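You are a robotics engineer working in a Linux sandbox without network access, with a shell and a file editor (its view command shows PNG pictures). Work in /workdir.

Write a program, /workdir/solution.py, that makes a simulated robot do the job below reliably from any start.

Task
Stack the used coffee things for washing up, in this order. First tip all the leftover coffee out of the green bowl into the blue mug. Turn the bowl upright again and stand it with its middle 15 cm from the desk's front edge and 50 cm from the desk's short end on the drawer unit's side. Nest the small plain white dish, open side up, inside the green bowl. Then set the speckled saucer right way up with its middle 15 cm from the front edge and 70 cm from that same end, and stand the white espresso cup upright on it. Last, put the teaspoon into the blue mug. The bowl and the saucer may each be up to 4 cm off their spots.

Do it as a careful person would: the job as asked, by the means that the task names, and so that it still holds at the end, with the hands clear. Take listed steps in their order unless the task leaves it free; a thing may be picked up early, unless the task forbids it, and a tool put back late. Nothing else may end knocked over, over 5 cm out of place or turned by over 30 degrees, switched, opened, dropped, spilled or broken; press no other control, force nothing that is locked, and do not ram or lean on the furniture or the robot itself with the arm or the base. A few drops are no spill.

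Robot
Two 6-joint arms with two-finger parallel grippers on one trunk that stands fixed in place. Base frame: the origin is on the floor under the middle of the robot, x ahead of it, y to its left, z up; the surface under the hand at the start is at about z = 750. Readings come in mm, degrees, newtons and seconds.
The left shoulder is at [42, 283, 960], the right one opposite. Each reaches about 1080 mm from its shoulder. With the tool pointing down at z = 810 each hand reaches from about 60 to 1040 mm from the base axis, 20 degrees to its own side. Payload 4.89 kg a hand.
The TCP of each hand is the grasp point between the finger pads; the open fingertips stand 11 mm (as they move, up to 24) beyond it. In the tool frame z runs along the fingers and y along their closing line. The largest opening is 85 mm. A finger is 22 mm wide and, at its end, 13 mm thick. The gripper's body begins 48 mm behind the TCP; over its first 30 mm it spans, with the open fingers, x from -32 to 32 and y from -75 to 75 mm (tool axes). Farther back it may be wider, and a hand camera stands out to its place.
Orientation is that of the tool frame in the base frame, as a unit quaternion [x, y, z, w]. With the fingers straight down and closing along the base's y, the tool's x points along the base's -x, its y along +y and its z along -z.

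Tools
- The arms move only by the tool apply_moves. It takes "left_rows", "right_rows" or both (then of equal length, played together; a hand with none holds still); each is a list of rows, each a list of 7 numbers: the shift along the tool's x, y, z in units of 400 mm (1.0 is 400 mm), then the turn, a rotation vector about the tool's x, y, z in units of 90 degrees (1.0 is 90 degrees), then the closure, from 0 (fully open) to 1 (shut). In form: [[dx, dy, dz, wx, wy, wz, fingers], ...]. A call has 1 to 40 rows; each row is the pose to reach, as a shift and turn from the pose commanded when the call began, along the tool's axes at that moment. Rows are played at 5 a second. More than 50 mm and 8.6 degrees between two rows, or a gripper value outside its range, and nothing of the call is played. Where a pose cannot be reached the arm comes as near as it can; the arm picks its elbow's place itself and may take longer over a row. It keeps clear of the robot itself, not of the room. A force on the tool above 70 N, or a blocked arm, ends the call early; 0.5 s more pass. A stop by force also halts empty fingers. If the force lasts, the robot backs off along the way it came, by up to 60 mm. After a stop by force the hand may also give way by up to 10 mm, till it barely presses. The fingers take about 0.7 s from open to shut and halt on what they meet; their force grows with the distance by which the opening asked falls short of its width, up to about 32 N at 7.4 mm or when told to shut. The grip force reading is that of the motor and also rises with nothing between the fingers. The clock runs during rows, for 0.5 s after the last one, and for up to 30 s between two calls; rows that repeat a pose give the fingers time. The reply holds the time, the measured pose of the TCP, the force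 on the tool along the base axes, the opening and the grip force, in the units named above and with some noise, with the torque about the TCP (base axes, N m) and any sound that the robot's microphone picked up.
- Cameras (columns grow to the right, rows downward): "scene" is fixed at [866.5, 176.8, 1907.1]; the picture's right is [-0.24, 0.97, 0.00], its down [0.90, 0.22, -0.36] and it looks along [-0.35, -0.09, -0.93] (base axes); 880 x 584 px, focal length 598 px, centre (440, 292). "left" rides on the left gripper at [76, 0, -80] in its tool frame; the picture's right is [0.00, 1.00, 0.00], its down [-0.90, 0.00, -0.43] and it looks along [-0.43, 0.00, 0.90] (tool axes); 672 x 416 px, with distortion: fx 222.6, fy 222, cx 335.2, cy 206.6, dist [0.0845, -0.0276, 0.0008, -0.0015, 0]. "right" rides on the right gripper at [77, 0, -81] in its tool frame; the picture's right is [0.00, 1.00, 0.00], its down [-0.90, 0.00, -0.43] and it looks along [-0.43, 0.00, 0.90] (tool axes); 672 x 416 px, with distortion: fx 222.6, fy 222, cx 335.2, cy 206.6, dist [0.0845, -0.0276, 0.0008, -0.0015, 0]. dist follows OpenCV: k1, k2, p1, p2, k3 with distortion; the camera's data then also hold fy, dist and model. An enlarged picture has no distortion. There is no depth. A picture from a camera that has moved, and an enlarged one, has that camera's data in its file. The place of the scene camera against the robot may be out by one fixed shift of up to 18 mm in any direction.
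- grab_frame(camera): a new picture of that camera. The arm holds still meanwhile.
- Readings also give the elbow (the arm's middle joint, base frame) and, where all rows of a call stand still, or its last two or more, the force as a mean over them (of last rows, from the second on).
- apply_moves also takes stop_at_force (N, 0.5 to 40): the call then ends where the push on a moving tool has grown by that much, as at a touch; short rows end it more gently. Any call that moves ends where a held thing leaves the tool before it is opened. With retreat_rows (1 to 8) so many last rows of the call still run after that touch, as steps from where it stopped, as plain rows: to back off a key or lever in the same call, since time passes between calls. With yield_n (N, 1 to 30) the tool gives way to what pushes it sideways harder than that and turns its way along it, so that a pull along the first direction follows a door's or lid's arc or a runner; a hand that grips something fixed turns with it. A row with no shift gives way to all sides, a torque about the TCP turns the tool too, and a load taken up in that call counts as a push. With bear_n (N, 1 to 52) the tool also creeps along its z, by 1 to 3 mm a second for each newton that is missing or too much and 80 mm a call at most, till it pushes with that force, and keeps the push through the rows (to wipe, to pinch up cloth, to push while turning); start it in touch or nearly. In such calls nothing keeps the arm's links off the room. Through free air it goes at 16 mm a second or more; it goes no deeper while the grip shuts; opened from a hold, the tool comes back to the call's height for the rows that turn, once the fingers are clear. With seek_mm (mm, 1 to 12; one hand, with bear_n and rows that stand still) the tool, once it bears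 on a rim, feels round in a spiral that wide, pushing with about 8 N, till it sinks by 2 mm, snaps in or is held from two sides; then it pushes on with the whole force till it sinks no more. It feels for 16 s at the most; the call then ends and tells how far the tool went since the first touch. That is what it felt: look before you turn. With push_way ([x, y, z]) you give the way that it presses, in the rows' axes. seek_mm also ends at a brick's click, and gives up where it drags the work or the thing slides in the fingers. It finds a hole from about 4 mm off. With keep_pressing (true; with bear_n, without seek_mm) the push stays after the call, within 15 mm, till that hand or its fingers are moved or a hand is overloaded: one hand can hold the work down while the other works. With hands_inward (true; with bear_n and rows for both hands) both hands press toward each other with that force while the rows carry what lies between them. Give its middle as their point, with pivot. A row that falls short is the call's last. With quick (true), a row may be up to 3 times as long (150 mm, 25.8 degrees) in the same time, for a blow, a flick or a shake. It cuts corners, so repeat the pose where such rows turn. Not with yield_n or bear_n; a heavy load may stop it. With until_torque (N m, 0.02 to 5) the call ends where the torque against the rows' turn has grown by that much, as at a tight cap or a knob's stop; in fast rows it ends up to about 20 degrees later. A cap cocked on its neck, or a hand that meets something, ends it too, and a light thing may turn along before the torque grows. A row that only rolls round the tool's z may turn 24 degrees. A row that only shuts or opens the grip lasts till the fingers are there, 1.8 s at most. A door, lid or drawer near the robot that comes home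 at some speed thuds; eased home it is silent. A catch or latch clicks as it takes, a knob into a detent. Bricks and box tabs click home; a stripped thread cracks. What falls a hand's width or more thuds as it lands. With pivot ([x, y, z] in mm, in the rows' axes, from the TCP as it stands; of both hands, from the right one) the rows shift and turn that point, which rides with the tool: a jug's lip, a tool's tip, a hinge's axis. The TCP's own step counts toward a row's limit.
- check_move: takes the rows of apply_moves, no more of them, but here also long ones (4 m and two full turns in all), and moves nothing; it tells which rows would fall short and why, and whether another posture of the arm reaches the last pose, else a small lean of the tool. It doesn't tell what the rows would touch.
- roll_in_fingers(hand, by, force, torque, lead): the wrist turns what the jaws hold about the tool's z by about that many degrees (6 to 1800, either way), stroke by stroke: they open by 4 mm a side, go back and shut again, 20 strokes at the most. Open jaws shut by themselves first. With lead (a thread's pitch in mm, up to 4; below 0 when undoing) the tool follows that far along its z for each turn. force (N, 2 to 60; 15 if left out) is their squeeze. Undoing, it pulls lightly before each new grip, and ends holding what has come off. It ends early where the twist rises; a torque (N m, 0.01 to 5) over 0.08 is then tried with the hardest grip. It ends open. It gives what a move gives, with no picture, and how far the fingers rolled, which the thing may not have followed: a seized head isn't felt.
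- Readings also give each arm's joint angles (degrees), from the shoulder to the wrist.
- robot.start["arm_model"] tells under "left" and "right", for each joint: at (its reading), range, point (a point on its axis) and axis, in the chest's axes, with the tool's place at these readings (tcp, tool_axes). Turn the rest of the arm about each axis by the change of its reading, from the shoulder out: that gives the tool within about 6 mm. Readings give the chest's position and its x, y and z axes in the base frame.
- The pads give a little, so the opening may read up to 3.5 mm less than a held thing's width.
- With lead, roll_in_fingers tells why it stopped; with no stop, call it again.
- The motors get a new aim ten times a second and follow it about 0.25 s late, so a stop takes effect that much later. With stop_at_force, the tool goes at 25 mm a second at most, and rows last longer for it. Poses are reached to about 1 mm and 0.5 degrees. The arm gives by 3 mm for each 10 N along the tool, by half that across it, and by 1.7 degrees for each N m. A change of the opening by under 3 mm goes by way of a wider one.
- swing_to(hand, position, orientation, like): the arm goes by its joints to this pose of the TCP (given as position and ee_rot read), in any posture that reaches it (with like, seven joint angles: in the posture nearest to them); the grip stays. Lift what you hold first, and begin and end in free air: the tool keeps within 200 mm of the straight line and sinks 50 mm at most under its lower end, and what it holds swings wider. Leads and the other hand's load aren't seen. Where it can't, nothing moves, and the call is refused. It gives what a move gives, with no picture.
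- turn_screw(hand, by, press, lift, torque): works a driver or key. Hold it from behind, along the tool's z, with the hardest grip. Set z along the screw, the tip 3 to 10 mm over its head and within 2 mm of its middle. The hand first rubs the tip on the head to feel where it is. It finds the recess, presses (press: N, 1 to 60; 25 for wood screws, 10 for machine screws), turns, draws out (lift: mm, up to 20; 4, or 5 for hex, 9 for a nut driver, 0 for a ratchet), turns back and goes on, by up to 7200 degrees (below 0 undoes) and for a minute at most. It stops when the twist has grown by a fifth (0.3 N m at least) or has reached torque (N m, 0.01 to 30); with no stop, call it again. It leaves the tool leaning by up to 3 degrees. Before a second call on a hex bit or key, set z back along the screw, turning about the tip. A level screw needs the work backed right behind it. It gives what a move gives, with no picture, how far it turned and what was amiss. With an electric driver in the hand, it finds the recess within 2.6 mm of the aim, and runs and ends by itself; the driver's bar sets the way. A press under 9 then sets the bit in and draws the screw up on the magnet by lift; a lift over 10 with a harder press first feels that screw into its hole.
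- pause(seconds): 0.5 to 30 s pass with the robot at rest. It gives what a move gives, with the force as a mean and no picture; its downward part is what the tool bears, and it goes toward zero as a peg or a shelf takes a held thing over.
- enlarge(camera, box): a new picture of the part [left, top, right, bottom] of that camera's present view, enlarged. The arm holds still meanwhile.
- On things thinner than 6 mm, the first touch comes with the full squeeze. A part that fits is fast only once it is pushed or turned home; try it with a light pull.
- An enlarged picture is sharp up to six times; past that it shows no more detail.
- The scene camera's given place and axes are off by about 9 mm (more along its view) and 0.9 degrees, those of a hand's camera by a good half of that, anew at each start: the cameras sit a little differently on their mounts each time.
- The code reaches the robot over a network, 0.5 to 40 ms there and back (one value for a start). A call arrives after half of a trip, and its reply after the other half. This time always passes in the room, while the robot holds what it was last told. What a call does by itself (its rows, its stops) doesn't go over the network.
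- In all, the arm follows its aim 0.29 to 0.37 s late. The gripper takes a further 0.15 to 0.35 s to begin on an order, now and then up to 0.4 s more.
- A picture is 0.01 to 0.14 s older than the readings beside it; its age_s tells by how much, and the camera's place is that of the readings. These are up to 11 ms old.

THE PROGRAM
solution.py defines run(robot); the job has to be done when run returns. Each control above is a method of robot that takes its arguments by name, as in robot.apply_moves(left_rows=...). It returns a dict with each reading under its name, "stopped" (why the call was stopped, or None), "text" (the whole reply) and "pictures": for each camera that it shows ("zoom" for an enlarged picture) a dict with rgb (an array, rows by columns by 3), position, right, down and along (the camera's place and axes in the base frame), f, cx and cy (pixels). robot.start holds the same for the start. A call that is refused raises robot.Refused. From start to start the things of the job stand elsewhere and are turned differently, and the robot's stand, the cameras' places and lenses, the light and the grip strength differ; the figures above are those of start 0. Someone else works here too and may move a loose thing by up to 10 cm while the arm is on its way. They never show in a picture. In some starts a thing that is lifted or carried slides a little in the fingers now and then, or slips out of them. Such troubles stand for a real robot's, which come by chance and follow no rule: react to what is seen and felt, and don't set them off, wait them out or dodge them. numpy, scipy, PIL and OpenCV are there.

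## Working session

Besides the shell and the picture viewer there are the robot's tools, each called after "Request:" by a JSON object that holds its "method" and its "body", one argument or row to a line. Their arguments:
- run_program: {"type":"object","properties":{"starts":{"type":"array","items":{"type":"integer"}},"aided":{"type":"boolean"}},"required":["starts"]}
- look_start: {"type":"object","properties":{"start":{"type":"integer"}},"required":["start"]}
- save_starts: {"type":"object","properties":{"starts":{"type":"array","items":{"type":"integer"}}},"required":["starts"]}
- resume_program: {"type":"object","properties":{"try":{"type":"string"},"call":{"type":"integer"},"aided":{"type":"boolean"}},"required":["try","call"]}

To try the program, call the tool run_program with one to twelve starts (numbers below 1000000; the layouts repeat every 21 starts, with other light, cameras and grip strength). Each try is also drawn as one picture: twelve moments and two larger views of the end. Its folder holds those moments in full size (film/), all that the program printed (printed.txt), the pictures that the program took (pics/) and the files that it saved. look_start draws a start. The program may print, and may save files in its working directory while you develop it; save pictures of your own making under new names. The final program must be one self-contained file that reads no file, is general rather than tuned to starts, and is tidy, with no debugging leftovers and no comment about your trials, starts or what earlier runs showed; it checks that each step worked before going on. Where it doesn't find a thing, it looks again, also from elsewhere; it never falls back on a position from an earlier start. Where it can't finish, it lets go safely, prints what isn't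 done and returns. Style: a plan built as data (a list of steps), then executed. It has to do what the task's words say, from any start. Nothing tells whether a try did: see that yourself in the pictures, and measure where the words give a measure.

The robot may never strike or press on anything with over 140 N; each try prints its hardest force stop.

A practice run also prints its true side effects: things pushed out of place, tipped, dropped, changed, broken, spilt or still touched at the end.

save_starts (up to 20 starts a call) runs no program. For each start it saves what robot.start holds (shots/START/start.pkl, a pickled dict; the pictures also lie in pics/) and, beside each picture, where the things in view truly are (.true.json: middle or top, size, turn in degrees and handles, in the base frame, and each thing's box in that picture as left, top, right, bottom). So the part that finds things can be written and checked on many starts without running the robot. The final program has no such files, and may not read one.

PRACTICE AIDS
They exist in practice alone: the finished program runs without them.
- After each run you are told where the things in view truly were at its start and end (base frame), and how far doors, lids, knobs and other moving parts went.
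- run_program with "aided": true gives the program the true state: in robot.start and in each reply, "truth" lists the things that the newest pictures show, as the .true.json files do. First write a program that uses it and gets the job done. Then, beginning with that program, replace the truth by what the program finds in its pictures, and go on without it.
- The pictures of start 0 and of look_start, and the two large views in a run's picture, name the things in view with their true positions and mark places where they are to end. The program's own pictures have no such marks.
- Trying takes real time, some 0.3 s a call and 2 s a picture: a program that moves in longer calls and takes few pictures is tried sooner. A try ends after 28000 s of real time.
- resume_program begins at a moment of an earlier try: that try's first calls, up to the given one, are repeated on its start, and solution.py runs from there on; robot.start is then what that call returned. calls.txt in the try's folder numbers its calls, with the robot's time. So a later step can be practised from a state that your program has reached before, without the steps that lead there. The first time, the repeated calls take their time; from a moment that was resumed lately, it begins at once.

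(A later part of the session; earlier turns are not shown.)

```bash
cd /workdir; cat parts/p6_* parts/p7_*
```

```text
# ---------------------------------------------------------------- moving a hand

BRISK, STEADY, GENTLE, CREEP = (40, 7.5), (24, 5.0), (9, 2.5), (4, 1.5)     # mm and degrees a row


def raised(poses, by):
    poses = np.array(poses)
    poses[..., 2, 3] += by
    return poses


class Hand:
    """One arm with its gripper and its camera."""

    def __init__(self, cell, side):
        self.cell, self.side = cell, side
        self.arm = Arm(cell.readings, side)
        self.opening = FULL_OPENING
        self.mount = np.zeros(6)
        self.load = self.grip = self.held = None    # the thing, its Grip, its pose in the tool frame

    def reading(self, name):
        return self.cell.readings[f'{self.side}_{name}']

    @property
    def pose(self):
        pose = at(self.reading('position'))
        pose[:3, :3] = Rotation.from_quat(self.reading('ee_rot')).as_matrix()
        return pose

    def bears(self):
        """The weight on the tool, in newtons."""
        return -self.cell.call('pause', seconds=1)[f'{self.side}_mean force'][2]

    def snap(self):
        """A picture, with the gripper's outline in it."""
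        picture = self.cell.call('grab_frame', camera=self.side)['pictures'][self.side]
        return picture, [placed(self.pose, hull) for hull in gripper_hulls(self.reading('width'))]

    def look(self, hulls=()):
        picture, gripper = self.snap()
        return View(picture, self.mount, [*gripper, *hulls])

    def fit_load(self, view, slide, swing, sunk=0.0):
        """The load's pose as the view shows it, and the share of its rim that shows there.
        It may have slid along the fingers and swung between them by about that much."""
        pinch = self.pose @ at(UP * (fingertip(self.reading('width')) - 10))
        guess = self.pose @ at(UP * sunk) @ self.held
        return fit_rim(self.load, [view], guess, pinch, np.array([2, 0.8, slide, 1.2, swing, 0.3]))

    def balls(self, poses, opening):
        """Balls round arm, hand, fingers and load at each pose, and the joint readings there."""
        parts = [HAND_BALLS, finger_balls(opening)]
        if self.load:
            points = placed(self.held, self.load.outline() - UP * self.grip.droop)
            parts.append(np.column_stack([points, np.full(len(points), 2.0)]))
        joints = self.arm.joints(poses)
        return np.concatenate([self.arm.balls(joints), carried(poses, np.vstack(parts))], 1), joints

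    def _play(self, poses, touch=None):
        """One call through the poses; True if it ended at the touch that was asked for."""
        steps = inverse(self.pose) @ poses
        rows = np.column_stack([steps[:, :3, 3] / 400,
                                Rotation.from_matrix(steps[:, :3, :3]).as_rotvec(degrees=True) / 90,
                                np.full(len(poses), 1 - self.opening / FULL_OPENING)])
        options = {'stop_at_force': touch} if touch else {}
        stopped = self.cell.call('apply_moves', **{f'{self.side}_rows': rows.tolist()}, **options)['stopped']
        if stopped and not (touch and 'as much as was asked' in stopped):
            raise Trouble(stopped)
        return bool(stopped)

    def follow(self, path, pace, touch=None):
        """Go through the poses, easing in and out; True if a touch ended it."""
        path = np.concatenate([self.pose[None], np.reshape(path, (-1, 4, 4))])
        shifts = np.linalg.norm(np.diff(path[:, :3, 3], axis=0), axis=1)
        angles = angle_between(path[:-1], path[1:])
        efforts = np.maximum(shifts / pace[0], angles / pace[1]) + 1e-6
        knots = np.r_[0, np.cumsum(efforts)]
        calls = np.r_[0, np.cumsum(np.maximum(efforts / 37, angles / 160))]
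        cuts = np.interp(np.linspace(0, calls[-1], math.ceil(calls[-1]) + 1), calls, knots)
        for begin, end in zip(cuts, cuts[1:]):
            count = math.ceil(end - begin) + (2 if end - begin > 1 else 0)
            speeds = np.minimum(np.minimum(np.arange(count), np.arange(count)[::-1]) + 1, 3)
            where = np.minimum(begin + (end - begin) * np.cumsum(speeds) / speeds.sum(), knots[-1])
            if self._play(blend(path, knots, where), touch):
                return True
        if np.linalg.norm(self.pose[:3, 3] - path[-1, :3, 3]) > 7 + shifts.sum() / 80:
            raise Trouble(f'the {self.side} hand fell short of its aim')
        return False

    def set_fingers(self, opening):
        self.opening = opening
        self._play(self.pose[None])

    def _sweeps(self, goal):
        """Ways to the goal, each with its cost.  They turn about the upright either way round,
        evenly, late or early, and go straight or bowed."""
        here = self.pose
        quat = Rotation.from_matrix(goal[:3, :3] @ here[:3, :3].T).as_quat()
        twist = wrapped(2 * math.degrees(math.atan2(quat[2], quat[3])))
        shift = goal[:3, 3] - here[:3, 3]
        aside = heading(bearing(shift) + 90)
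        for lag, spin in itertools.product((0, 1, -1), (twist, twist - math.copysign(360, twist))):
            share = np.linspace(0, 1, int(max(np.linalg.norm(shift) / 14, abs(spin) / 5) * (1 + abs(lag))) + 12)
            turned = share - lag * share * (1 - share)
            path = np.array([turn(UP, spin * s) for s in turned]) @ blend([here, turn(UP, -spin) @ goal], [0, 1], turned)
            moved = share + lag * share * (1 - share)
            for bow in (0, -60, 60, -140, 140, -260, 260):
                path[:, :3, 3] = here[:3, 3] + np.outer(moved, shift) + np.outer(np.sin(moved * np.pi), aside * bow)
                yield path.copy(), abs(bow) + abs(spin) + 150 * abs(lag)

    def _gaps(self, path, obstacles):
        balls, joints = self.balls(path, self.reading('width'))
        gaps = np.minimum(obstacles.gap(balls), (balls[..., 2] - balls[..., 3]).min(1) - DESK_Z)
        sound = (self.arm.ease(joints) > -4) & (np.abs(np.diff(joints, axis=0, prepend=joints[:1])).max(1) < 45)
        return np.where(sound, gaps, -99.0)

    def route(self, goal):
        """The cheapest clear way to the goal; it rises only as far as it has to."""
        obstacles = self.cell.obstacles(self)
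        margin = 16.0 if self.load else 30.0
        first, last = (self._gaps(pose[None], obstacles)[0] for pose in (self.pose, goal))
        lifts = np.array([0, 15, 30, 50, 75, 110, 160])
        best, least = None, np.inf
        for path, detour in self._sweeps(goal):
            if detour >= least:
                continue
            gone = np.r_[0, np.cumsum(np.linalg.norm(np.diff(path[:, :3, 3], axis=0), axis=1) + 2)]
            wanted = np.minimum(margin, np.minimum(first + gone / 5, last + (gone[-1] - gone) / 5) - 1)
            clear = np.array([self._gaps(raised(path, lift), obstacles) >= wanted for lift in lifts])
            if not clear.any(0).all():
                continue
            need = lifts[clear.argmax(0)]
            rise = (need - 0.7 * np.maximum(np.abs(gone[:, None] - gone) - 20, 0)).max(1)
            path = raised(path, rise)
            cost = detour + 3 * rise.mean()
            if cost < least and np.all(self._gaps(path, obstacles) >= wanted - 4):
                best, least = np.concatenate([path, goal[None]]), cost
        return best

    def travel(self, goal):
        """Go to the goal through free air, by way of the hand's place of rest if need be."""
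        pace = STEADY if self.load else BRISK
        path = self.route(goal)
        if path is None and not self.load:
            path = self.route(self.cell.rest(self))
            if path is not None:
                self.follow(path, pace)
                path = self.route(goal)
        if path is None:
            raise Trouble(f'the {self.side} hand finds no clear way')
        self.follow(path, pace)


# ---------------------------------------------------------------- ways to take hold

ALL_ROUND = np.arange(0, 360, 15.0)


@dataclass
class Grip:
    """Tool poses in the thing's frame, and what the fingers do there."""
    pose: np.ndarray        # where the fingers take hold
    entry: np.ndarray       # from where they move in
    opening: float          # on the way in and out
    squeeze: float          # the opening asked for in order to hold
    widths: tuple           # between these readings the thing is held
    cost: float = 0.0
    spins: np.ndarray = None    # turns about the thing's axis at which the grip may be taken
    on_desk: bool = False       # the fingertips feel for the desk before they move in
    felt: bool = True           # the reading of the opening tells whether the thing is still there
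    in_view: bool = False       # the hand's camera is sure to see the thing's rim
    shove: float = 0.0          # how far the thing slides away from the fingers as they move in
    droop: float = 0.0          # how far its free side sinks once it is lifted

    @property
    def hover(self):
        """From here the camera sees the whole thing."""
        return raised(self.entry @ at(-45 * UP), 35)


def downward(point, yaw=0.0, lean=0.0):
    """The tool at a point, fingers down, closing along y before the yaw, leaning to point along x."""
    return at(point) @ turn(UP, yaw) @ turn(Y, -lean) @ frame([0, 0, 0], Y, -UP)


def rim_grips(thing, depth):
    """One finger inside the wall and one outside, the fingertips that far under the rim."""
    wall = at([thing.rim - 1.5, 0, thing.height]) @ turn(Y, bearing([thing.height, thing.rim - thing.foot]))
    for yaw, lean in itertools.product((90, -90), (0, 20, -20)):
        pose = wall @ downward([0, 0, fingertip(4) - depth], yaw, lean)
        yield Grip(pose, pose @ at(-(depth + 12) * UP), 34, 0, (0.8, 11), abs(lean) / 3, ALL_ROUND, in_view=True)


def inside_grips(thing):
    """Both fingers inside, spread against the wall, so that nothing stands out beyond the rim."""
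    spread = 2 * thing.rim - 28
    for lean in (0, 15, -15, 30, -30, 42, -42):
        tips = [16 * math.tan(math.radians(lean)), 0, thing.height - 18 + abs(lean) / 25]
        pose = downward(tips, 0, lean) @ at(-fingertip(spread) * UP)
        yield Grip(pose, raised(pose, 38), 45, spread, (spread - 9, spread + 8), abs(lean) / 3, ALL_ROUND, felt=False)


def body_grips(thing):
    """Across the body, clear of the handle."""
    spins = np.r_[-45:46:15, 135:226:15]
    for lean in (0, 18, -18, 33, -33):
        pose = downward(UP * (thing.height - 13), 0, lean)
        yield Grip(pose, pose @ at(-42 * UP), 80, 0, (2 * thing.rim - 10, 2 * thing.rim + 5), abs(lean) / 5, spins)


def edge_grips(thing):
    """Slanting, with the lower finger slid along the desk under the edge."""
    opening, slant = 30.0, 50.0
    for yaw in (90, -90):
        tool = turn(Y, slant) @ downward([0, 0, 0], yaw)
        lower_tip = placed(tool, [0, -math.copysign(opening / 2, yaw), fingertip(opening)])
        pose = at([thing.rim - 12, 0, 9] - lower_tip) @ tool
        yield Grip(pose, at([21, 0, 10]) @ pose, opening, 0, (0.6, 12), 0, ALL_ROUND,
                   on_desk=True, shove=7, droop=30)


def handle_grips(spoon):
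    """Across the spoon's handle, for choice near its end and leaning toward its bowl."""
    for from_end, lean, cant, roll in itertools.product((52, 70), (30, 15, 0, -15, -30), (0, 8, -8), (0, 180)):
        tips = at([from_end - spoon.length / 2, 0, 2 + abs(lean) / 5.5 + abs(cant) / 3]) @ turn(X, cant)
        pose = tips @ downward([0, 0, 0], 0, lean) @ at(-fingertip(24) * UP) @ turn(UP, roll)
        cost = (30 - lean) / 5 + abs(cant) + (from_end - 52) / 3
        yield Grip(pose, raised(pose, 12), 24, 0, (2, 14), cost, np.zeros(1), on_desk=True)


GRIPS = {BOWL: list(rim_grips(BOWL, 30)), DISH: list(inside_grips(DISH)), SAUCER: list(edge_grips(SAUCER)),
         CUP: list(body_grips(CUP)), SPOON: list(handle_grips(SPOON))}


def spun(pose, spins, poses):
    """For each spin about the upright of `pose`, the row of poses given in its frame."""
    return np.array([pose @ turn(UP, spin) @ np.array(poses) for spin in spins])


def ways_down(thing, place):
    """Ways for the thing to come down on a place of the desk."""
    return spun(at(place), ALL_ROUND, [at(UP * (28 + GRIPS[thing][0].droop)), np.eye(4)])
```

```bash
cd /workdir; cat parts/p8_*
```

```text
# ---------------------------------------------------------------- the robot at the desk

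# Where each hand looks from at first: depth, distance from the desk's end, height, yaw, lean.
OUTLOOKS = {'right': [(130, 900, 330, 0, 0), (390, 800, 310, -80, 0), (340, 720, 290, 15, 18)],
            'left': [(80, 330, 350, 0, 0), (390, 620, 310, 80, 0), (340, 520, 290, -15, 18)]}
SEARCH_REACH = 130.0


class Cell:
    """The two hands, and what is known about the desk and the things on it."""

    def __init__(self, robot):
        self.robot, self.readings = robot, dict(robot.start)
        self.left, self.right = self.hands = [Hand(self, 'left'), Hand(self, 'right')]
        self.corner = None
        self.clutter = np.array([[800, 0, 0, 700, DESK_Z + 130]])     # until the desk has been looked at
        self.where = {}     # each thing's pose, as far as it is known
        self.seen = set()   # the things that were seen there since they were last touched

    def call(self, control, **arguments):
        try:
            reply = getattr(self.robot, control)(**arguments)
        except self.robot.Refused as refusal:
            raise Trouble(f'{control} was refused: {refusal}') from refusal
        self.readings.update(reply)
        return reply

    def spot(self, depth, along, height=0.0):
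        """The point that far behind the desk's front edge, from its drawer end, and over its top."""
        return np.array([self.corner[0] + depth, self.corner[1] - along, DESK_Z + height])

    def other(self, hand):
        return self.right if hand is self.left else self.left

    def holder(self, thing):
        return next((hand for hand in self.hands if hand.load is thing), None)

    def rider(self, base):
        """What is thought to stand in the base, if anything."""
        upper = {BOWL: DISH, SAUCER: CUP}.get(base)
        stacked = {upper, base} <= self.where.keys() and apart(self.place_of(upper), self.place_of(base)) < 30
        return upper if stacked and not self.holder(upper) else None

    def place_of(self, thing):
        return self.where[thing][:3, 3]

    def stands_near(self, thing, place, slack):
        return thing in self.seen and apart(self.place_of(thing), place) < slack

    def note(self, thing, pose):
        """Note the thing's pose.  If it has moved, what stood in it is taken to have gone along."""
        rider = self.rider(thing)
        if rider and apart(self.place_of(thing), pose[:3, 3]) > 10:
            self.where[rider] = at(pose[:3, 3] - self.place_of(thing)) @ self.where[rider]
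            self.seen.discard(rider)
        self.where[thing] = pose

    # ------------------------------------------------------------ room to move

    def rest(self, hand):
        return downward([390, 350, DESK_Z + 350] if hand is self.left else [330, -560, DESK_Z + 370])

    def send_to_rest(self, hand):
        if not hand.load and np.linalg.norm((hand.pose - self.rest(hand))[:3, 3]) > 70:
            hand.travel(self.rest(hand))

    def posts(self, without):
        """Upright tubes round all that stands on the desk."""
        away = [*without, self.left.load, self.right.load]
        away += [self.rider(thing) for thing in away]
        poses = {thing: pose for thing, pose in self.where.items() if thing not in away}
        if self.corner is not None:
            poses[JUG] = at(self.spot(*JUG_CORNER[:2])) @ turn(UP, JUG_CORNER[2])
        return np.vstack([self.clutter, *(thing.posts(pose) for thing, pose in poses.items())])

    def obstacles(self, hand, without=(), other_resting=False):
        other = self.other(hand)
        pose = self.rest(other) if other_resting and not other.load else other.pose
        boxes = [np.sort([self.spot(*corner) for corner in np.transpose(box)], 0)
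                 for box in KEEP_OUT.values() if self.corner is not None]
        boxes.append(TRUNK + self.readings['chest position'])
        (balls,), (joints,) = other.balls(pose[None], FULL_OPENING)
        balls = np.vstack([balls, other.arm.root(joints)]) + [0, 0, 0, 20]
        return Obstacles(self.posts(without), np.array(boxes), balls)

    def marks(self, hand, ways, opening, without=()):
        """How well the arm manages each of the ways, rows of tool poses; below zero it does not."""
        count, length = ways.shape[:2]
        balls, joints = hand.balls(ways.reshape(-1, 4, 4), opening)
        ease = hand.arm.ease(joints).reshape(count, length).min(1)
        joints = np.nan_to_num(joints.reshape(count, length, 6))
        sound = (ease > 2) & (np.abs(np.diff(joints, axis=1)).max((1, 2), initial=0) < 90)
        if not sound.any():
            return np.full(count, -1000.0)
        balls, obstacles = balls[np.repeat(sound, length)], self.obstacles(hand, without, True)
        over_desk = balls[..., 2] - balls[..., 3] - DESK_Z
        links = np.minimum(obstacles.gap(balls[:, :LINK_BALLS]), over_desk[:, :LINK_BALLS].min(1))
        tool = np.minimum(obstacles.gap(balls[:, LINK_BALLS:]), over_desk[:, LINK_BALLS:][:, :len(HAND_BALLS)].min(1))
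        gaps, link_gaps = np.full((2, count), -99.0)
        gaps[sound], link_gaps[sound] = np.reshape([np.minimum(links, tool), links], (2, -1, length)).min(2)
        travel = np.abs(joints[:, 0] - np.nan_to_num(hand.arm.joints(hand.pose[None]))).max(1)
        marks = (20 + np.minimum(gaps, 25) + np.minimum(gaps, 8) + 0.2 * np.minimum(link_gaps, 60)
                 + 0.4 * np.minimum(ease, 30) - 0.03 * travel)
        return np.where(gaps > 0, marks, gaps - 500)

    # ------------------------------------------------------------ looking

    def tour(self, hand, shift=0.0):
        """Pictures from the hand's outlooks."""
        self.send_to_rest(self.other(hand))
        hand.set_fingers(FULL_OPENING)
        snaps = []
        for depth, along, height, yaw, lean in OUTLOOKS[hand.side]:
            hand.travel(downward(self.spot(depth - shift, along + shift, height), yaw, lean))
            snaps.append(hand.snap())
        return snaps

    def survey(self, attempt):
        """Measure the desk, set the cameras right and find every thing."""
        self.left.travel(raised(self.rest(self.left), 30 * attempt))
        self.corner = find_corner([self.left.look()])
        views = []
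        for hand in (self.right, self.left):
            snaps = self.tour(hand, 35 * attempt)
            hand.mount = calibrate([View(picture, hulls=hulls) for picture, hulls in snaps])
            views += [View(picture, hand.mount, hulls) for picture, hulls in snaps]
        self.corner = find_corner(views[3:])
        things = (BOWL, MUG, DISH, SAUCER, CUP, DARK_CUP, SPOON)
        for thing in things:
            self.notice(thing, views, self.spot(380, 720), 430)
        self.clutter = find_clutter(views, self.corner, self.where)
        missing = [thing.name for thing in things if thing not in self.where and thing is not DARK_CUP]
        if missing:
            raise Trouble(f'not seen: {", ".join(missing)}')

    def masked(self, views, thing, near):
        """The views with the other things blocked out, but for those that the thing stands in or bears."""
        poses = {other: pose for other, pose in self.where.items() if apart(pose[:3, 3], near) > 25}
        poses.update({hand.load: hand.pose @ hand.held for hand in self.hands if hand.load})
        hulls = [placed(pose, other.outline()) for other, pose in poses.items() if other is not thing]
        return [view.without(hulls) for view in views]

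    def locate(self, thing, views, near, reach):
        """The thing's pose if the views show it within reach of the place, else None."""
        facing = bearing(self.where[thing][:3, 0]) if thing in self.where else 0.0
        if thing is CUP and SAUCER in self.where and apart(near, self.place_of(SAUCER)) < reach:
            seat = self.place_of(SAUCER) + UP * FLOOR
            place = find_lip(thing, self.masked(views, thing, seat), seat, 35)
            if place is not None:
                return at(place) @ turn(UP, facing)
            near = on_desk(near)
        return find(thing, self.masked(views, thing, near), near, reach, facing)

    def notice(self, thing, views, near, reach):
        """Note where the views show the thing on the desk; False if they do not."""
        pose = self.locate(thing, views, near, reach)
        if pose is None or pose[0, 3] < self.corner[0]:
            return False
        self.note(thing, pose)
        self.seen.add(thing)
        return True

    def glance(self, thing, view):
        """Look for the thing about its last known place, and for any other that has plainly left its own."""
        for other in list(self.where):
            if other not in (thing, SPOON) and not self.holder(other):
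                filled, seen = rim_filled(other, self.masked([view], other, self.place_of(other)), self.where[other])
                if seen > 0.6 and filled < 0.55:
                    self.notice(other, [view], self.place_of(other), SEARCH_REACH)
        return self.notice(thing, [view], self.place_of(thing), SEARCH_REACH)

    def watch(self, hand, thing):
        """Carry the load to where the hand's camera sees the thing past it, and look for the thing anew."""
        top = at(self.place_of(thing) + UP * thing.height)
        tool = inverse(hand.held)
        eye, way = placed(tool, CAMERA), tool[:3, 2]
        for heights in ((35, 90), (150,)):
            sighted = [eye - way * (eye[2] + height) / way[2] for height in heights]
            self.bring(hand, np.concatenate([spun(top, ALL_ROUND, [at(-point)]) for point in sighted]))
            if self.glance(thing, hand.look()):
                return
        self.seen.discard(thing)
        raise Trouble(f'the {thing.name} is not to be seen past the {hand.load.name}')

    def check_place(self, thing, view):
        """A last look from close by: make sure, as far as it shows, that the thing has stayed where it was."""
        aimed = self.place_of(thing)
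        pose = self.locate(thing, [view], aimed, SEARCH_REACH)
        filled, seen = rim_filled(thing, self.masked([view], thing, aimed), self.where[thing])
        if (seen > 0.15 and filled < 0.6) if pose is None else apart(pose[:3, 3], aimed) > 9:
            raise Trouble(f'the {thing.name} is not where it was')

    def views_of(self, point):
        """Two views of the point from different slants, by the hand that gets there best."""
        for leans in ((0, 15), (-18,)):
            tools = np.array([downward(point, yaw, lean) for yaw in ALL_ROUND for lean in leans])
            ways = (tools @ at([-20, 0, -190]))[:, None]
            hand, marks = max(((hand, self.marks(hand, ways, FULL_OPENING)) for hand in self.hands),
                              key=lambda choice: choice[1].max() - apart(choice[0].pose[:3, 3], point) / 40)
            if marks.max() > 0:
                self.send_to_rest(self.other(hand))
                hand.travel(ways[marks.argmax(), 0])
                yield hand.look()

    def verify(self, thing):
        """See where the thing stands: first where it is thought to, then round that place, then anywhere."""
        self.seen.discard(thing)
        self.free_hands()
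        if thing in self.where:
            place = self.place_of(thing)
            for view in self.views_of(place):
                if self.glance(thing, view) or self.notice(thing, [view], on_desk(place), 220):
                    return
        for hand in self.hands:
            views = [View(picture, hand.mount, hulls) for picture, hulls in self.tour(hand, 25)]
            if self.notice(thing, views, self.spot(380, 720), 430):
                return
        raise Trouble(f'the {thing.name} is nowhere to be seen')

    # ------------------------------------------------------------ taking and leaving things

    def choose_grip(self, thing, uses, without):
        """The hand, grip and spin that best take the thing and then go one of the ways in `uses`.
        A grip that serves none of them comes last; it can at least bring the thing nearer."""
        choices = []
        for hand, grip in itertools.product(self.hands, GRIPS[thing]):
            ways = spun(self.where[thing], grip.spins, [grip.hover, grip.entry, grip.pose])
            marks = self.marks(hand, ways, grip.opening, [thing, *without])
            if marks.max() > 0:
                best, *spare = np.sort(self.marks(hand, uses @ grip.pose, grip.opening, [thing, *without]))[:-4:-1]
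                mark = marks.max() + max(best, -200) + np.clip(spare, 0, 50).sum() / 10 - grip.cost
                choices.append((mark, hand, grip, grip.spins[marks.argmax()]))
        if not choices:
            self.seen.discard(thing)
            raise Trouble(f'there is no room to take the {thing.name}')
        return max(choices, key=lambda choice: choice[0])[1:]

    def fetch(self, thing, uses, without=()):
        """Take the thing and lift it clear; gives the hand that holds it."""
        if self.holder(thing):
            return self.holder(thing)
        self.free_hands()
        if self.rider(thing) is CUP:
            self.fetch(CUP, self.spare_places(CUP), [thing])
            self.free_hands()
        for _ in range(4):
            hand, grip, spin = self.choose_grip(thing, uses, without)
            before = dict(self.where)
            self.send_to_rest(self.other(hand))
            hand.opening = grip.opening
            hand.travel(before[thing] @ turn(UP, spin) @ grip.hover)
            if not self.glance(thing, hand.look()):
                self.verify(thing)
            elif all(apart(pose[:3, 3], self.place_of(each)) < 10 and angle_between(pose, self.where[each]) < 15
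                     for each, pose in before.items()):
                self.take(hand, thing, grip, spin)
                return hand
        raise Trouble(f'the {thing.name} does not stay in one place')

    def take(self, hand, thing, grip, spin):
        base = self.where[thing] @ turn(UP, spin)
        entry, pose = base @ grip.entry, base @ grip.pose
        self.seen.discard(thing)
        if hand.follow(entry, GENTLE, touch=5):
            raise Trouble(f'the hand met something over the {thing.name}')
        if thing is not SPOON:
            self.check_place(thing, hand.look())
        if grip.on_desk:
            if not hand.follow(raised(entry, pose[2, 3] - entry[2, 3] - 9), CREEP, touch=3):
                raise Trouble('the fingers did not feel the desk')
            if hand.pose[2, 3] > pose[2, 3] + 4:
                raise Trouble(f'the fingers met something beside the {thing.name}')
            pose = raised(pose, hand.pose[2, 3] + 0.8 - pose[2, 3])
            hand.follow([raised(hand.pose, 0.8), pose], CREEP)
        elif hand.follow(pose, GENTLE, touch=3) and hand.pose[2, 3] > pose[2, 3] + 4:
            raise Trouble(f'the fingers met something on their way to the {thing.name}')
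        hand.set_fingers(grip.squeeze)
        hand.load, hand.grip = thing, grip
        hand.held = inverse(hand.pose) @ base @ at(-grip.shove * X) @ turn(UP, -spin if thing is CUP else 0)
        self.check_hold(hand)
        firmness = hand.reading('finger_force')
        hand.follow(raised(hand.pose, 24 + grip.droop), GENTLE)
        if hand.reading('finger_force') < firmness / 2 - 1:     # the thing is on its way out of the fingers
            self.lose(hand)
        self.check_hold(hand, hand.look())

    def lose(self, hand):
        """Give the load up as lying on the desk below."""
        thing, pose = hand.load, hand.pose @ hand.held
        self.note(thing, at(on_desk(pose[:3, 3])) @ turn(UP, bearing(pose[:3, 0])))
        hand.load = None
        hand.set_fingers(hand.grip.opening)
        raise Trouble(f'the {thing.name} is not in the fingers')

    def check_hold(self, hand, view=None):
        """Make sure that the load is still there, and with a view, see how it sits in the fingers."""
        thing, grip = hand.load, hand.grip
        there = grip.widths[0] < hand.reading('width') < grip.widths[1]
        if there and view and grip.in_view:
            fitted, share = hand.fit_load(view, 6, 8)
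            if share < 0.93:
                fitted, share = max((fitted, share), hand.fit_load(view, 6, 8, sunk=16), key=lambda fit: fit[1])
            if share < 0.7:
                raise AwkwardGrip(f'the {thing.name} sits askew in the fingers')
            hand.held = inverse(hand.pose) @ fitted
        elif there and view and not grip.felt:
            there = hand.fit_load(view, 3, 4)[1] > 0.6 or hand.bears() > 0.5
        if not there:
            self.lose(hand)

    def bring(self, hand, ways, without=()):
        """Carry the load to the beginning of the best way that it can get to; gives that way's index."""
        self.send_to_rest(self.other(hand))
        tools = ways @ inverse(hand.held)
        marks = self.marks(hand, tools, hand.reading('width'), without)
        for index in np.argsort(-marks)[:min(np.sum(marks > 0), 24)]:
            path = hand.route(tools[index, 0])
            if path is not None:
                hand.follow(path, STEADY)
                self.check_hold(hand)
                return index
        raise AwkwardGrip(f'there is no room to bring the {hand.load.name}')

    def lower(self, hand, pose, deeper, slack):
        """Go down to the tool pose and that much deeper, but only till the load touches or the fingers
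        are about to.  A touch that comes early by more than the slack tells of a load that has slid."""
        poses = np.array([raised(pose, height) for height in np.arange(24, -deeper - 1, -1)])
        balls = carried(poses, np.vstack([finger_balls(hand.reading('width')), finger_balls(hand.grip.opening)]))
        clear = self.obstacles(hand).gap(balls) > 1.5
        over = raised(pose, hand.pose[2, 3] - pose[2, 3])
        touched = hand.follow([over, poses[max(np.cumprod(clear).sum() - 1, 0)]], GENTLE, touch=3)
        early = hand.pose[2, 3] - pose[2, 3]
        if touched and early > slack:
            hand.held = inverse(hand.pose) @ raised(hand.pose @ hand.held, -early)
            hand.follow(raised(over, early), GENTLE)
            raise AwkwardGrip(f'the {hand.load.name} touched too soon on its way down')

    def set_down(self, hand, target, slack=math.inf):
        """Stand the load upright at the target, and draw the fingers out the way they came in."""
        thing, grip = hand.load, hand.grip
        pose = target @ inverse(hand.held)
        self.lower(hand, pose, 70, slack)
        self.note(thing, target)
        hand.load = None
        if grip.droop:
            hand.set_fingers(14)
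            hand.follow(raised(pose, 1), CREEP, touch=5)
        base = hand.pose @ inverse(grip.pose)
        hand.set_fingers(grip.opening)
        hand.follow(base @ grip.entry, GENTLE)
        hand.follow(base @ grip.hover, STEADY)

    def recover(self):
        """After a trouble: see whether a load is still held, and bring the fingers up into free air."""
        self.call('pause', seconds=1)
        for hand in self.hands:
            if hand.load:
                with contextlib.suppress(Trouble):
                    self.check_hold(hand, hand.look())
            if not hand.load and hand.pose[2, 3] < DESK_Z + 130:
                hand.follow(raised(hand.pose, DESK_Z + 130 - hand.pose[2, 3]), GENTLE)

    def spare_places(self, thing):
        """Ways to stand the thing in the middle of the desk."""
        places = level_grid(self.spot(400, 650), 70, 35, DESK_Z).reshape(-1, 3)
        return np.concatenate([ways_down(thing, place)[::3] for place in places])

    def free_hands(self):
        """Leave whatever is held on a free place."""
        for hand in self.hands:
            if hand.load:
                ways = self.spare_places(hand.load)
                self.set_down(hand, ways[self.bring(hand, ways), -1])

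    def let_go(self):
        self.free_hands()
        for hand in self.hands:
            self.send_to_rest(hand)
```

```bash
cd /workdir; cat parts/p9_*
```

```text
# ---------------------------------------------------------------- the steps

@dataclass(eq=False)
class Step:
    """do() acts, and holds() tells from all that has been seen whether the step is done."""
    thing: Thing
    into: Thing = None

    def advance(self, cell):
        """Look for a thing that has not been seen since it was touched; with all in sight, act."""
        for thing in filter(None, (self.into, self.thing)):
            if thing not in cell.seen and not cell.holder(thing):
                return self.look_for(cell, thing)
        return self.do(cell)

    def look_for(self, cell, thing):
        cell.verify(thing)


@dataclass(eq=False)
class Pour(Step):
    """Tip all that is in the bowl into the mug; the bowl stays in the hand, upright again."""
    emptied: bool = False

    # The bowl's tilt, and how far its lip is then past the mug's middle.  Coffee that runs
    # slowly creeps back along the outside, so the lip begins well over the middle.
    READY = [(0, -45), (20, -35), (40, -20)]
    FLOW = [(50, 14), (60, 15), (72, 10), (85, 5), (108, 0)]

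    def __str__(self):
        return f'tip the coffee out of the {self.thing.name} into the {self.into.name}'

    def tilted(self, stages, gap):
        """Poses of the bowl, lip toward -x, in the mug's frame; its lowest point clears the rim by the gap."""
        tilts, reaches = np.transpose(stages)
        poses = []
        for tilt in np.linspace(tilts[0], tilts[-1], int(np.ptp(tilts) / 5) + 1):
            pose = (at(-X * np.interp(tilt, tilts, reaches)) @ turn(Y, -tilt)
                    @ at(X * self.thing.rim - UP * self.thing.height))
            poses.append(raised(pose, self.into.height + gap - placed(pose, self.thing.outline())[:, 2].min()))
        return np.array(poses)

    def do(self, cell):
        ready, flow = self.tilted(self.READY, 18), self.tilted(self.FLOW, 5)
        ways = spun(at(cell.place_of(self.into)), ALL_ROUND, [*ready[::4], *flow[::3], flow[-1]])
        hand = cell.fetch(self.thing, ways, [self.into])
        aimed = cell.place_of(self.into)
        spin = turn(UP, ALL_ROUND[cell.bring(hand, ways, [self.into])])
        hand.follow(at(aimed) @ spin @ ready @ inverse(hand.held), STEADY)
        view = hand.look()
        cell.check_hold(hand, view)
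        seen = cell.glance(self.into, view)
        if not seen or apart(aimed, cell.place_of(self.into)) > 25:
            hand.follow(at(aimed) @ spin @ ready[::-1] @ inverse(hand.held), STEADY)
            if not seen:
                cell.watch(hand, self.into)
            raise Trouble(f'the {self.into.name} is not where it was')
        base, to_tool = at(cell.place_of(self.into)) @ spin, inverse(hand.held)
        hand.follow(base @ flow[0] @ to_tool, GENTLE)
        hand.follow(base @ flow @ to_tool, (9, 1.7))
        cell.call('pause', seconds=2.5)
        hand.follow(base @ flow[::-1] @ to_tool, STEADY)
        hand.follow(base @ ready[::-1] @ to_tool, STEADY)
        view = hand.look()
        cell.check_hold(hand, view)
        self.emptied = is_empty(self.thing, view, hand.pose @ hand.held)

    def holds(self, cell):
        return self.emptied


@dataclass(eq=False)
class Stand(Step):
    """Stand a thing upright on a spot of the desk, or just beside it if something is in the way."""
    depth: float = 0.0
    along: float = 0.0

    def __str__(self):
        return (f'stand the {self.thing.name} {self.depth / 10:g} cm from the front edge '
                f'and {self.along / 10:g} cm from the end')

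    def ways(self, cell):
        places = cell.spot(self.depth, self.along) + np.vstack([[0, 0, 0], 24 * heading(ALL_ROUND)])
        x, y, tube, wall, _ = cell.posts([self.thing]).T
        gaps = (np.hypot(places[:, :1] - x, places[:, 1:2] - y) - tube - wall).min(1) - self.thing.rim
        return ways_down(self.thing, places[np.minimum(gaps, 12).argmax()])

    def do(self, cell):
        hand = cell.fetch(self.thing, self.ways(cell))
        ways = self.ways(cell)
        target = ways[cell.bring(hand, ways), -1]
        cell.check_hold(hand, hand.look())
        cell.set_down(hand, target)

    def holds(self, cell):
        return cell.stands_near(self.thing, cell.spot(self.depth, self.along), 32)


@dataclass(eq=False)
class Stack(Step):
    """Stand a thing upright on the middle of another one's bottom."""

    def __str__(self):
        return f'stand the {self.thing.name} in the {self.into.name}'

    def ways(self, cell):
        seat = at(cell.place_of(self.into) + UP * FLOOR)
        return spun(seat, ALL_ROUND, [at(UP * (self.into.height + 16)), np.eye(4)])

    def do(self, cell):
        aimed = cell.place_of(self.into)
        hand = cell.fetch(self.thing, self.ways(cell), [self.into])
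        cell.watch(hand, self.into)
        if apart(aimed, cell.place_of(self.into)) > 15:
            raise Trouble(f'the {self.into.name} is not where it was')
        ways = self.ways(cell)
        target = ways[cell.bring(hand, ways, [self.into]), -1]
        view = hand.look()
        cell.check_hold(hand, view)
        cell.check_place(self.into, view)
        cell.set_down(hand, target, slack=self.into.height / 2)

    def holds(self, cell):
        return self.into in cell.seen and cell.stands_near(self.thing, cell.place_of(self.into), 14)


@dataclass(eq=False)
class Insert(Step):
    """Put the spoon into the mug, bowl first."""
    inside: bool = False

    def __str__(self):
        return f'put the {self.thing.name} into the {self.into.name}'

    def ways(self, cell):
        slant = turn(Y, 68) @ at(-X * self.thing.length / 2)
        over, inside = at([10, 0, self.into.height + 20]) @ slant, at([15, 0, 38]) @ slant
        return spun(at(cell.place_of(self.into)), ALL_ROUND, [over, inside])

    def do(self, cell):
        hand = cell.fetch(self.thing, self.ways(cell))
        cell.watch(hand, self.into)
        ways = self.ways(cell)
        target = ways[cell.bring(hand, ways), -1]
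        cell.check_place(self.into, hand.look())
        cell.lower(hand, target @ inverse(hand.held), 24, slack=15)
        cell.note(self.thing, at(cell.place_of(self.into)))
        hand.load = None
        hand.set_fingers(hand.grip.opening)
        hand.follow([hand.pose @ at(-25 * UP), raised(hand.pose @ at(-50 * UP), 50)], GENTLE)

    def look_for(self, cell, thing):
        mug = cell.place_of(self.into) if thing is self.thing else None
        if mug is not None and (thing not in cell.where or apart(cell.place_of(thing), mug) < 120):
            self.inside = any(cell.notice(self.into, [view], mug, SEARCH_REACH)
                              and shows_spoon(self.into, view, cell.where[self.into])
                              for view in cell.views_of(mug + UP * 60))
        if not self.inside:
            cell.verify(thing)

    def holds(self, cell):
        return self.inside


@dataclass(eq=False)
class Review:
    """Look once more at what was stacked, so that a step that has come undone is taken up again."""
    things: list
    looked: bool = False

    def __str__(self):
        return 'look over the stacks once more'

    def advance(self, cell):
        for thing in self.things:
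            cell.verify(thing)
        self.looked = True

    def holds(self, cell):
        return self.looked


PLAN = [
    Pour(BOWL, into=MUG),
    Stand(BOWL, depth=150, along=500),
    Stack(DISH, into=BOWL),
    Stand(SAUCER, depth=150, along=700),
    Stack(CUP, into=SAUCER),
    Insert(SPOON, into=MUG),
    Review([SAUCER, CUP, BOWL, DISH]),
]
PASSES = 14     # looks and tries that one step may take


def attempt(cell, what, action, *arguments):
    """Run the action; after a trouble, get the hands into free air.  True if there was none."""
    try:
        action(*arguments)
        return True
    except Trouble as trouble:
        print(f'{what}: {trouble}')
        with contextlib.suppress(Trouble):
            cell.recover()
        if isinstance(trouble, AwkwardGrip) and action != cell.free_hands:
            attempt(cell, 'put the load aside', cell.free_hands)
        return False


def execute(cell, plan):
    """Always take up the first step that does not hold.  Gives the steps that are left undone."""
    passes = Counter()
    while True:
        undone = [step for step in plan if not step.holds(cell)]
        if not undone or passes[undone[0]] == PASSES:
            return undone
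        step = undone[0]
        passes[step] += 1
        attempt(cell, step, step.advance, cell)
        if step.holds(cell):
            print(f'done: {step}')


def run(robot):
    cell, undone = Cell(robot), [copy.copy(step) for step in PLAN]
    if any(attempt(cell, 'look over the desk', cell.survey, failures) for failures in range(3)) or cell.where:
        undone = execute(cell, undone)
    if not any(attempt(cell, 'let go', cell.let_go) for _ in range(3)):
        print('the hands could not be brought to rest')
    for step in undone:
        print(f'NOT DONE: {step}')
```

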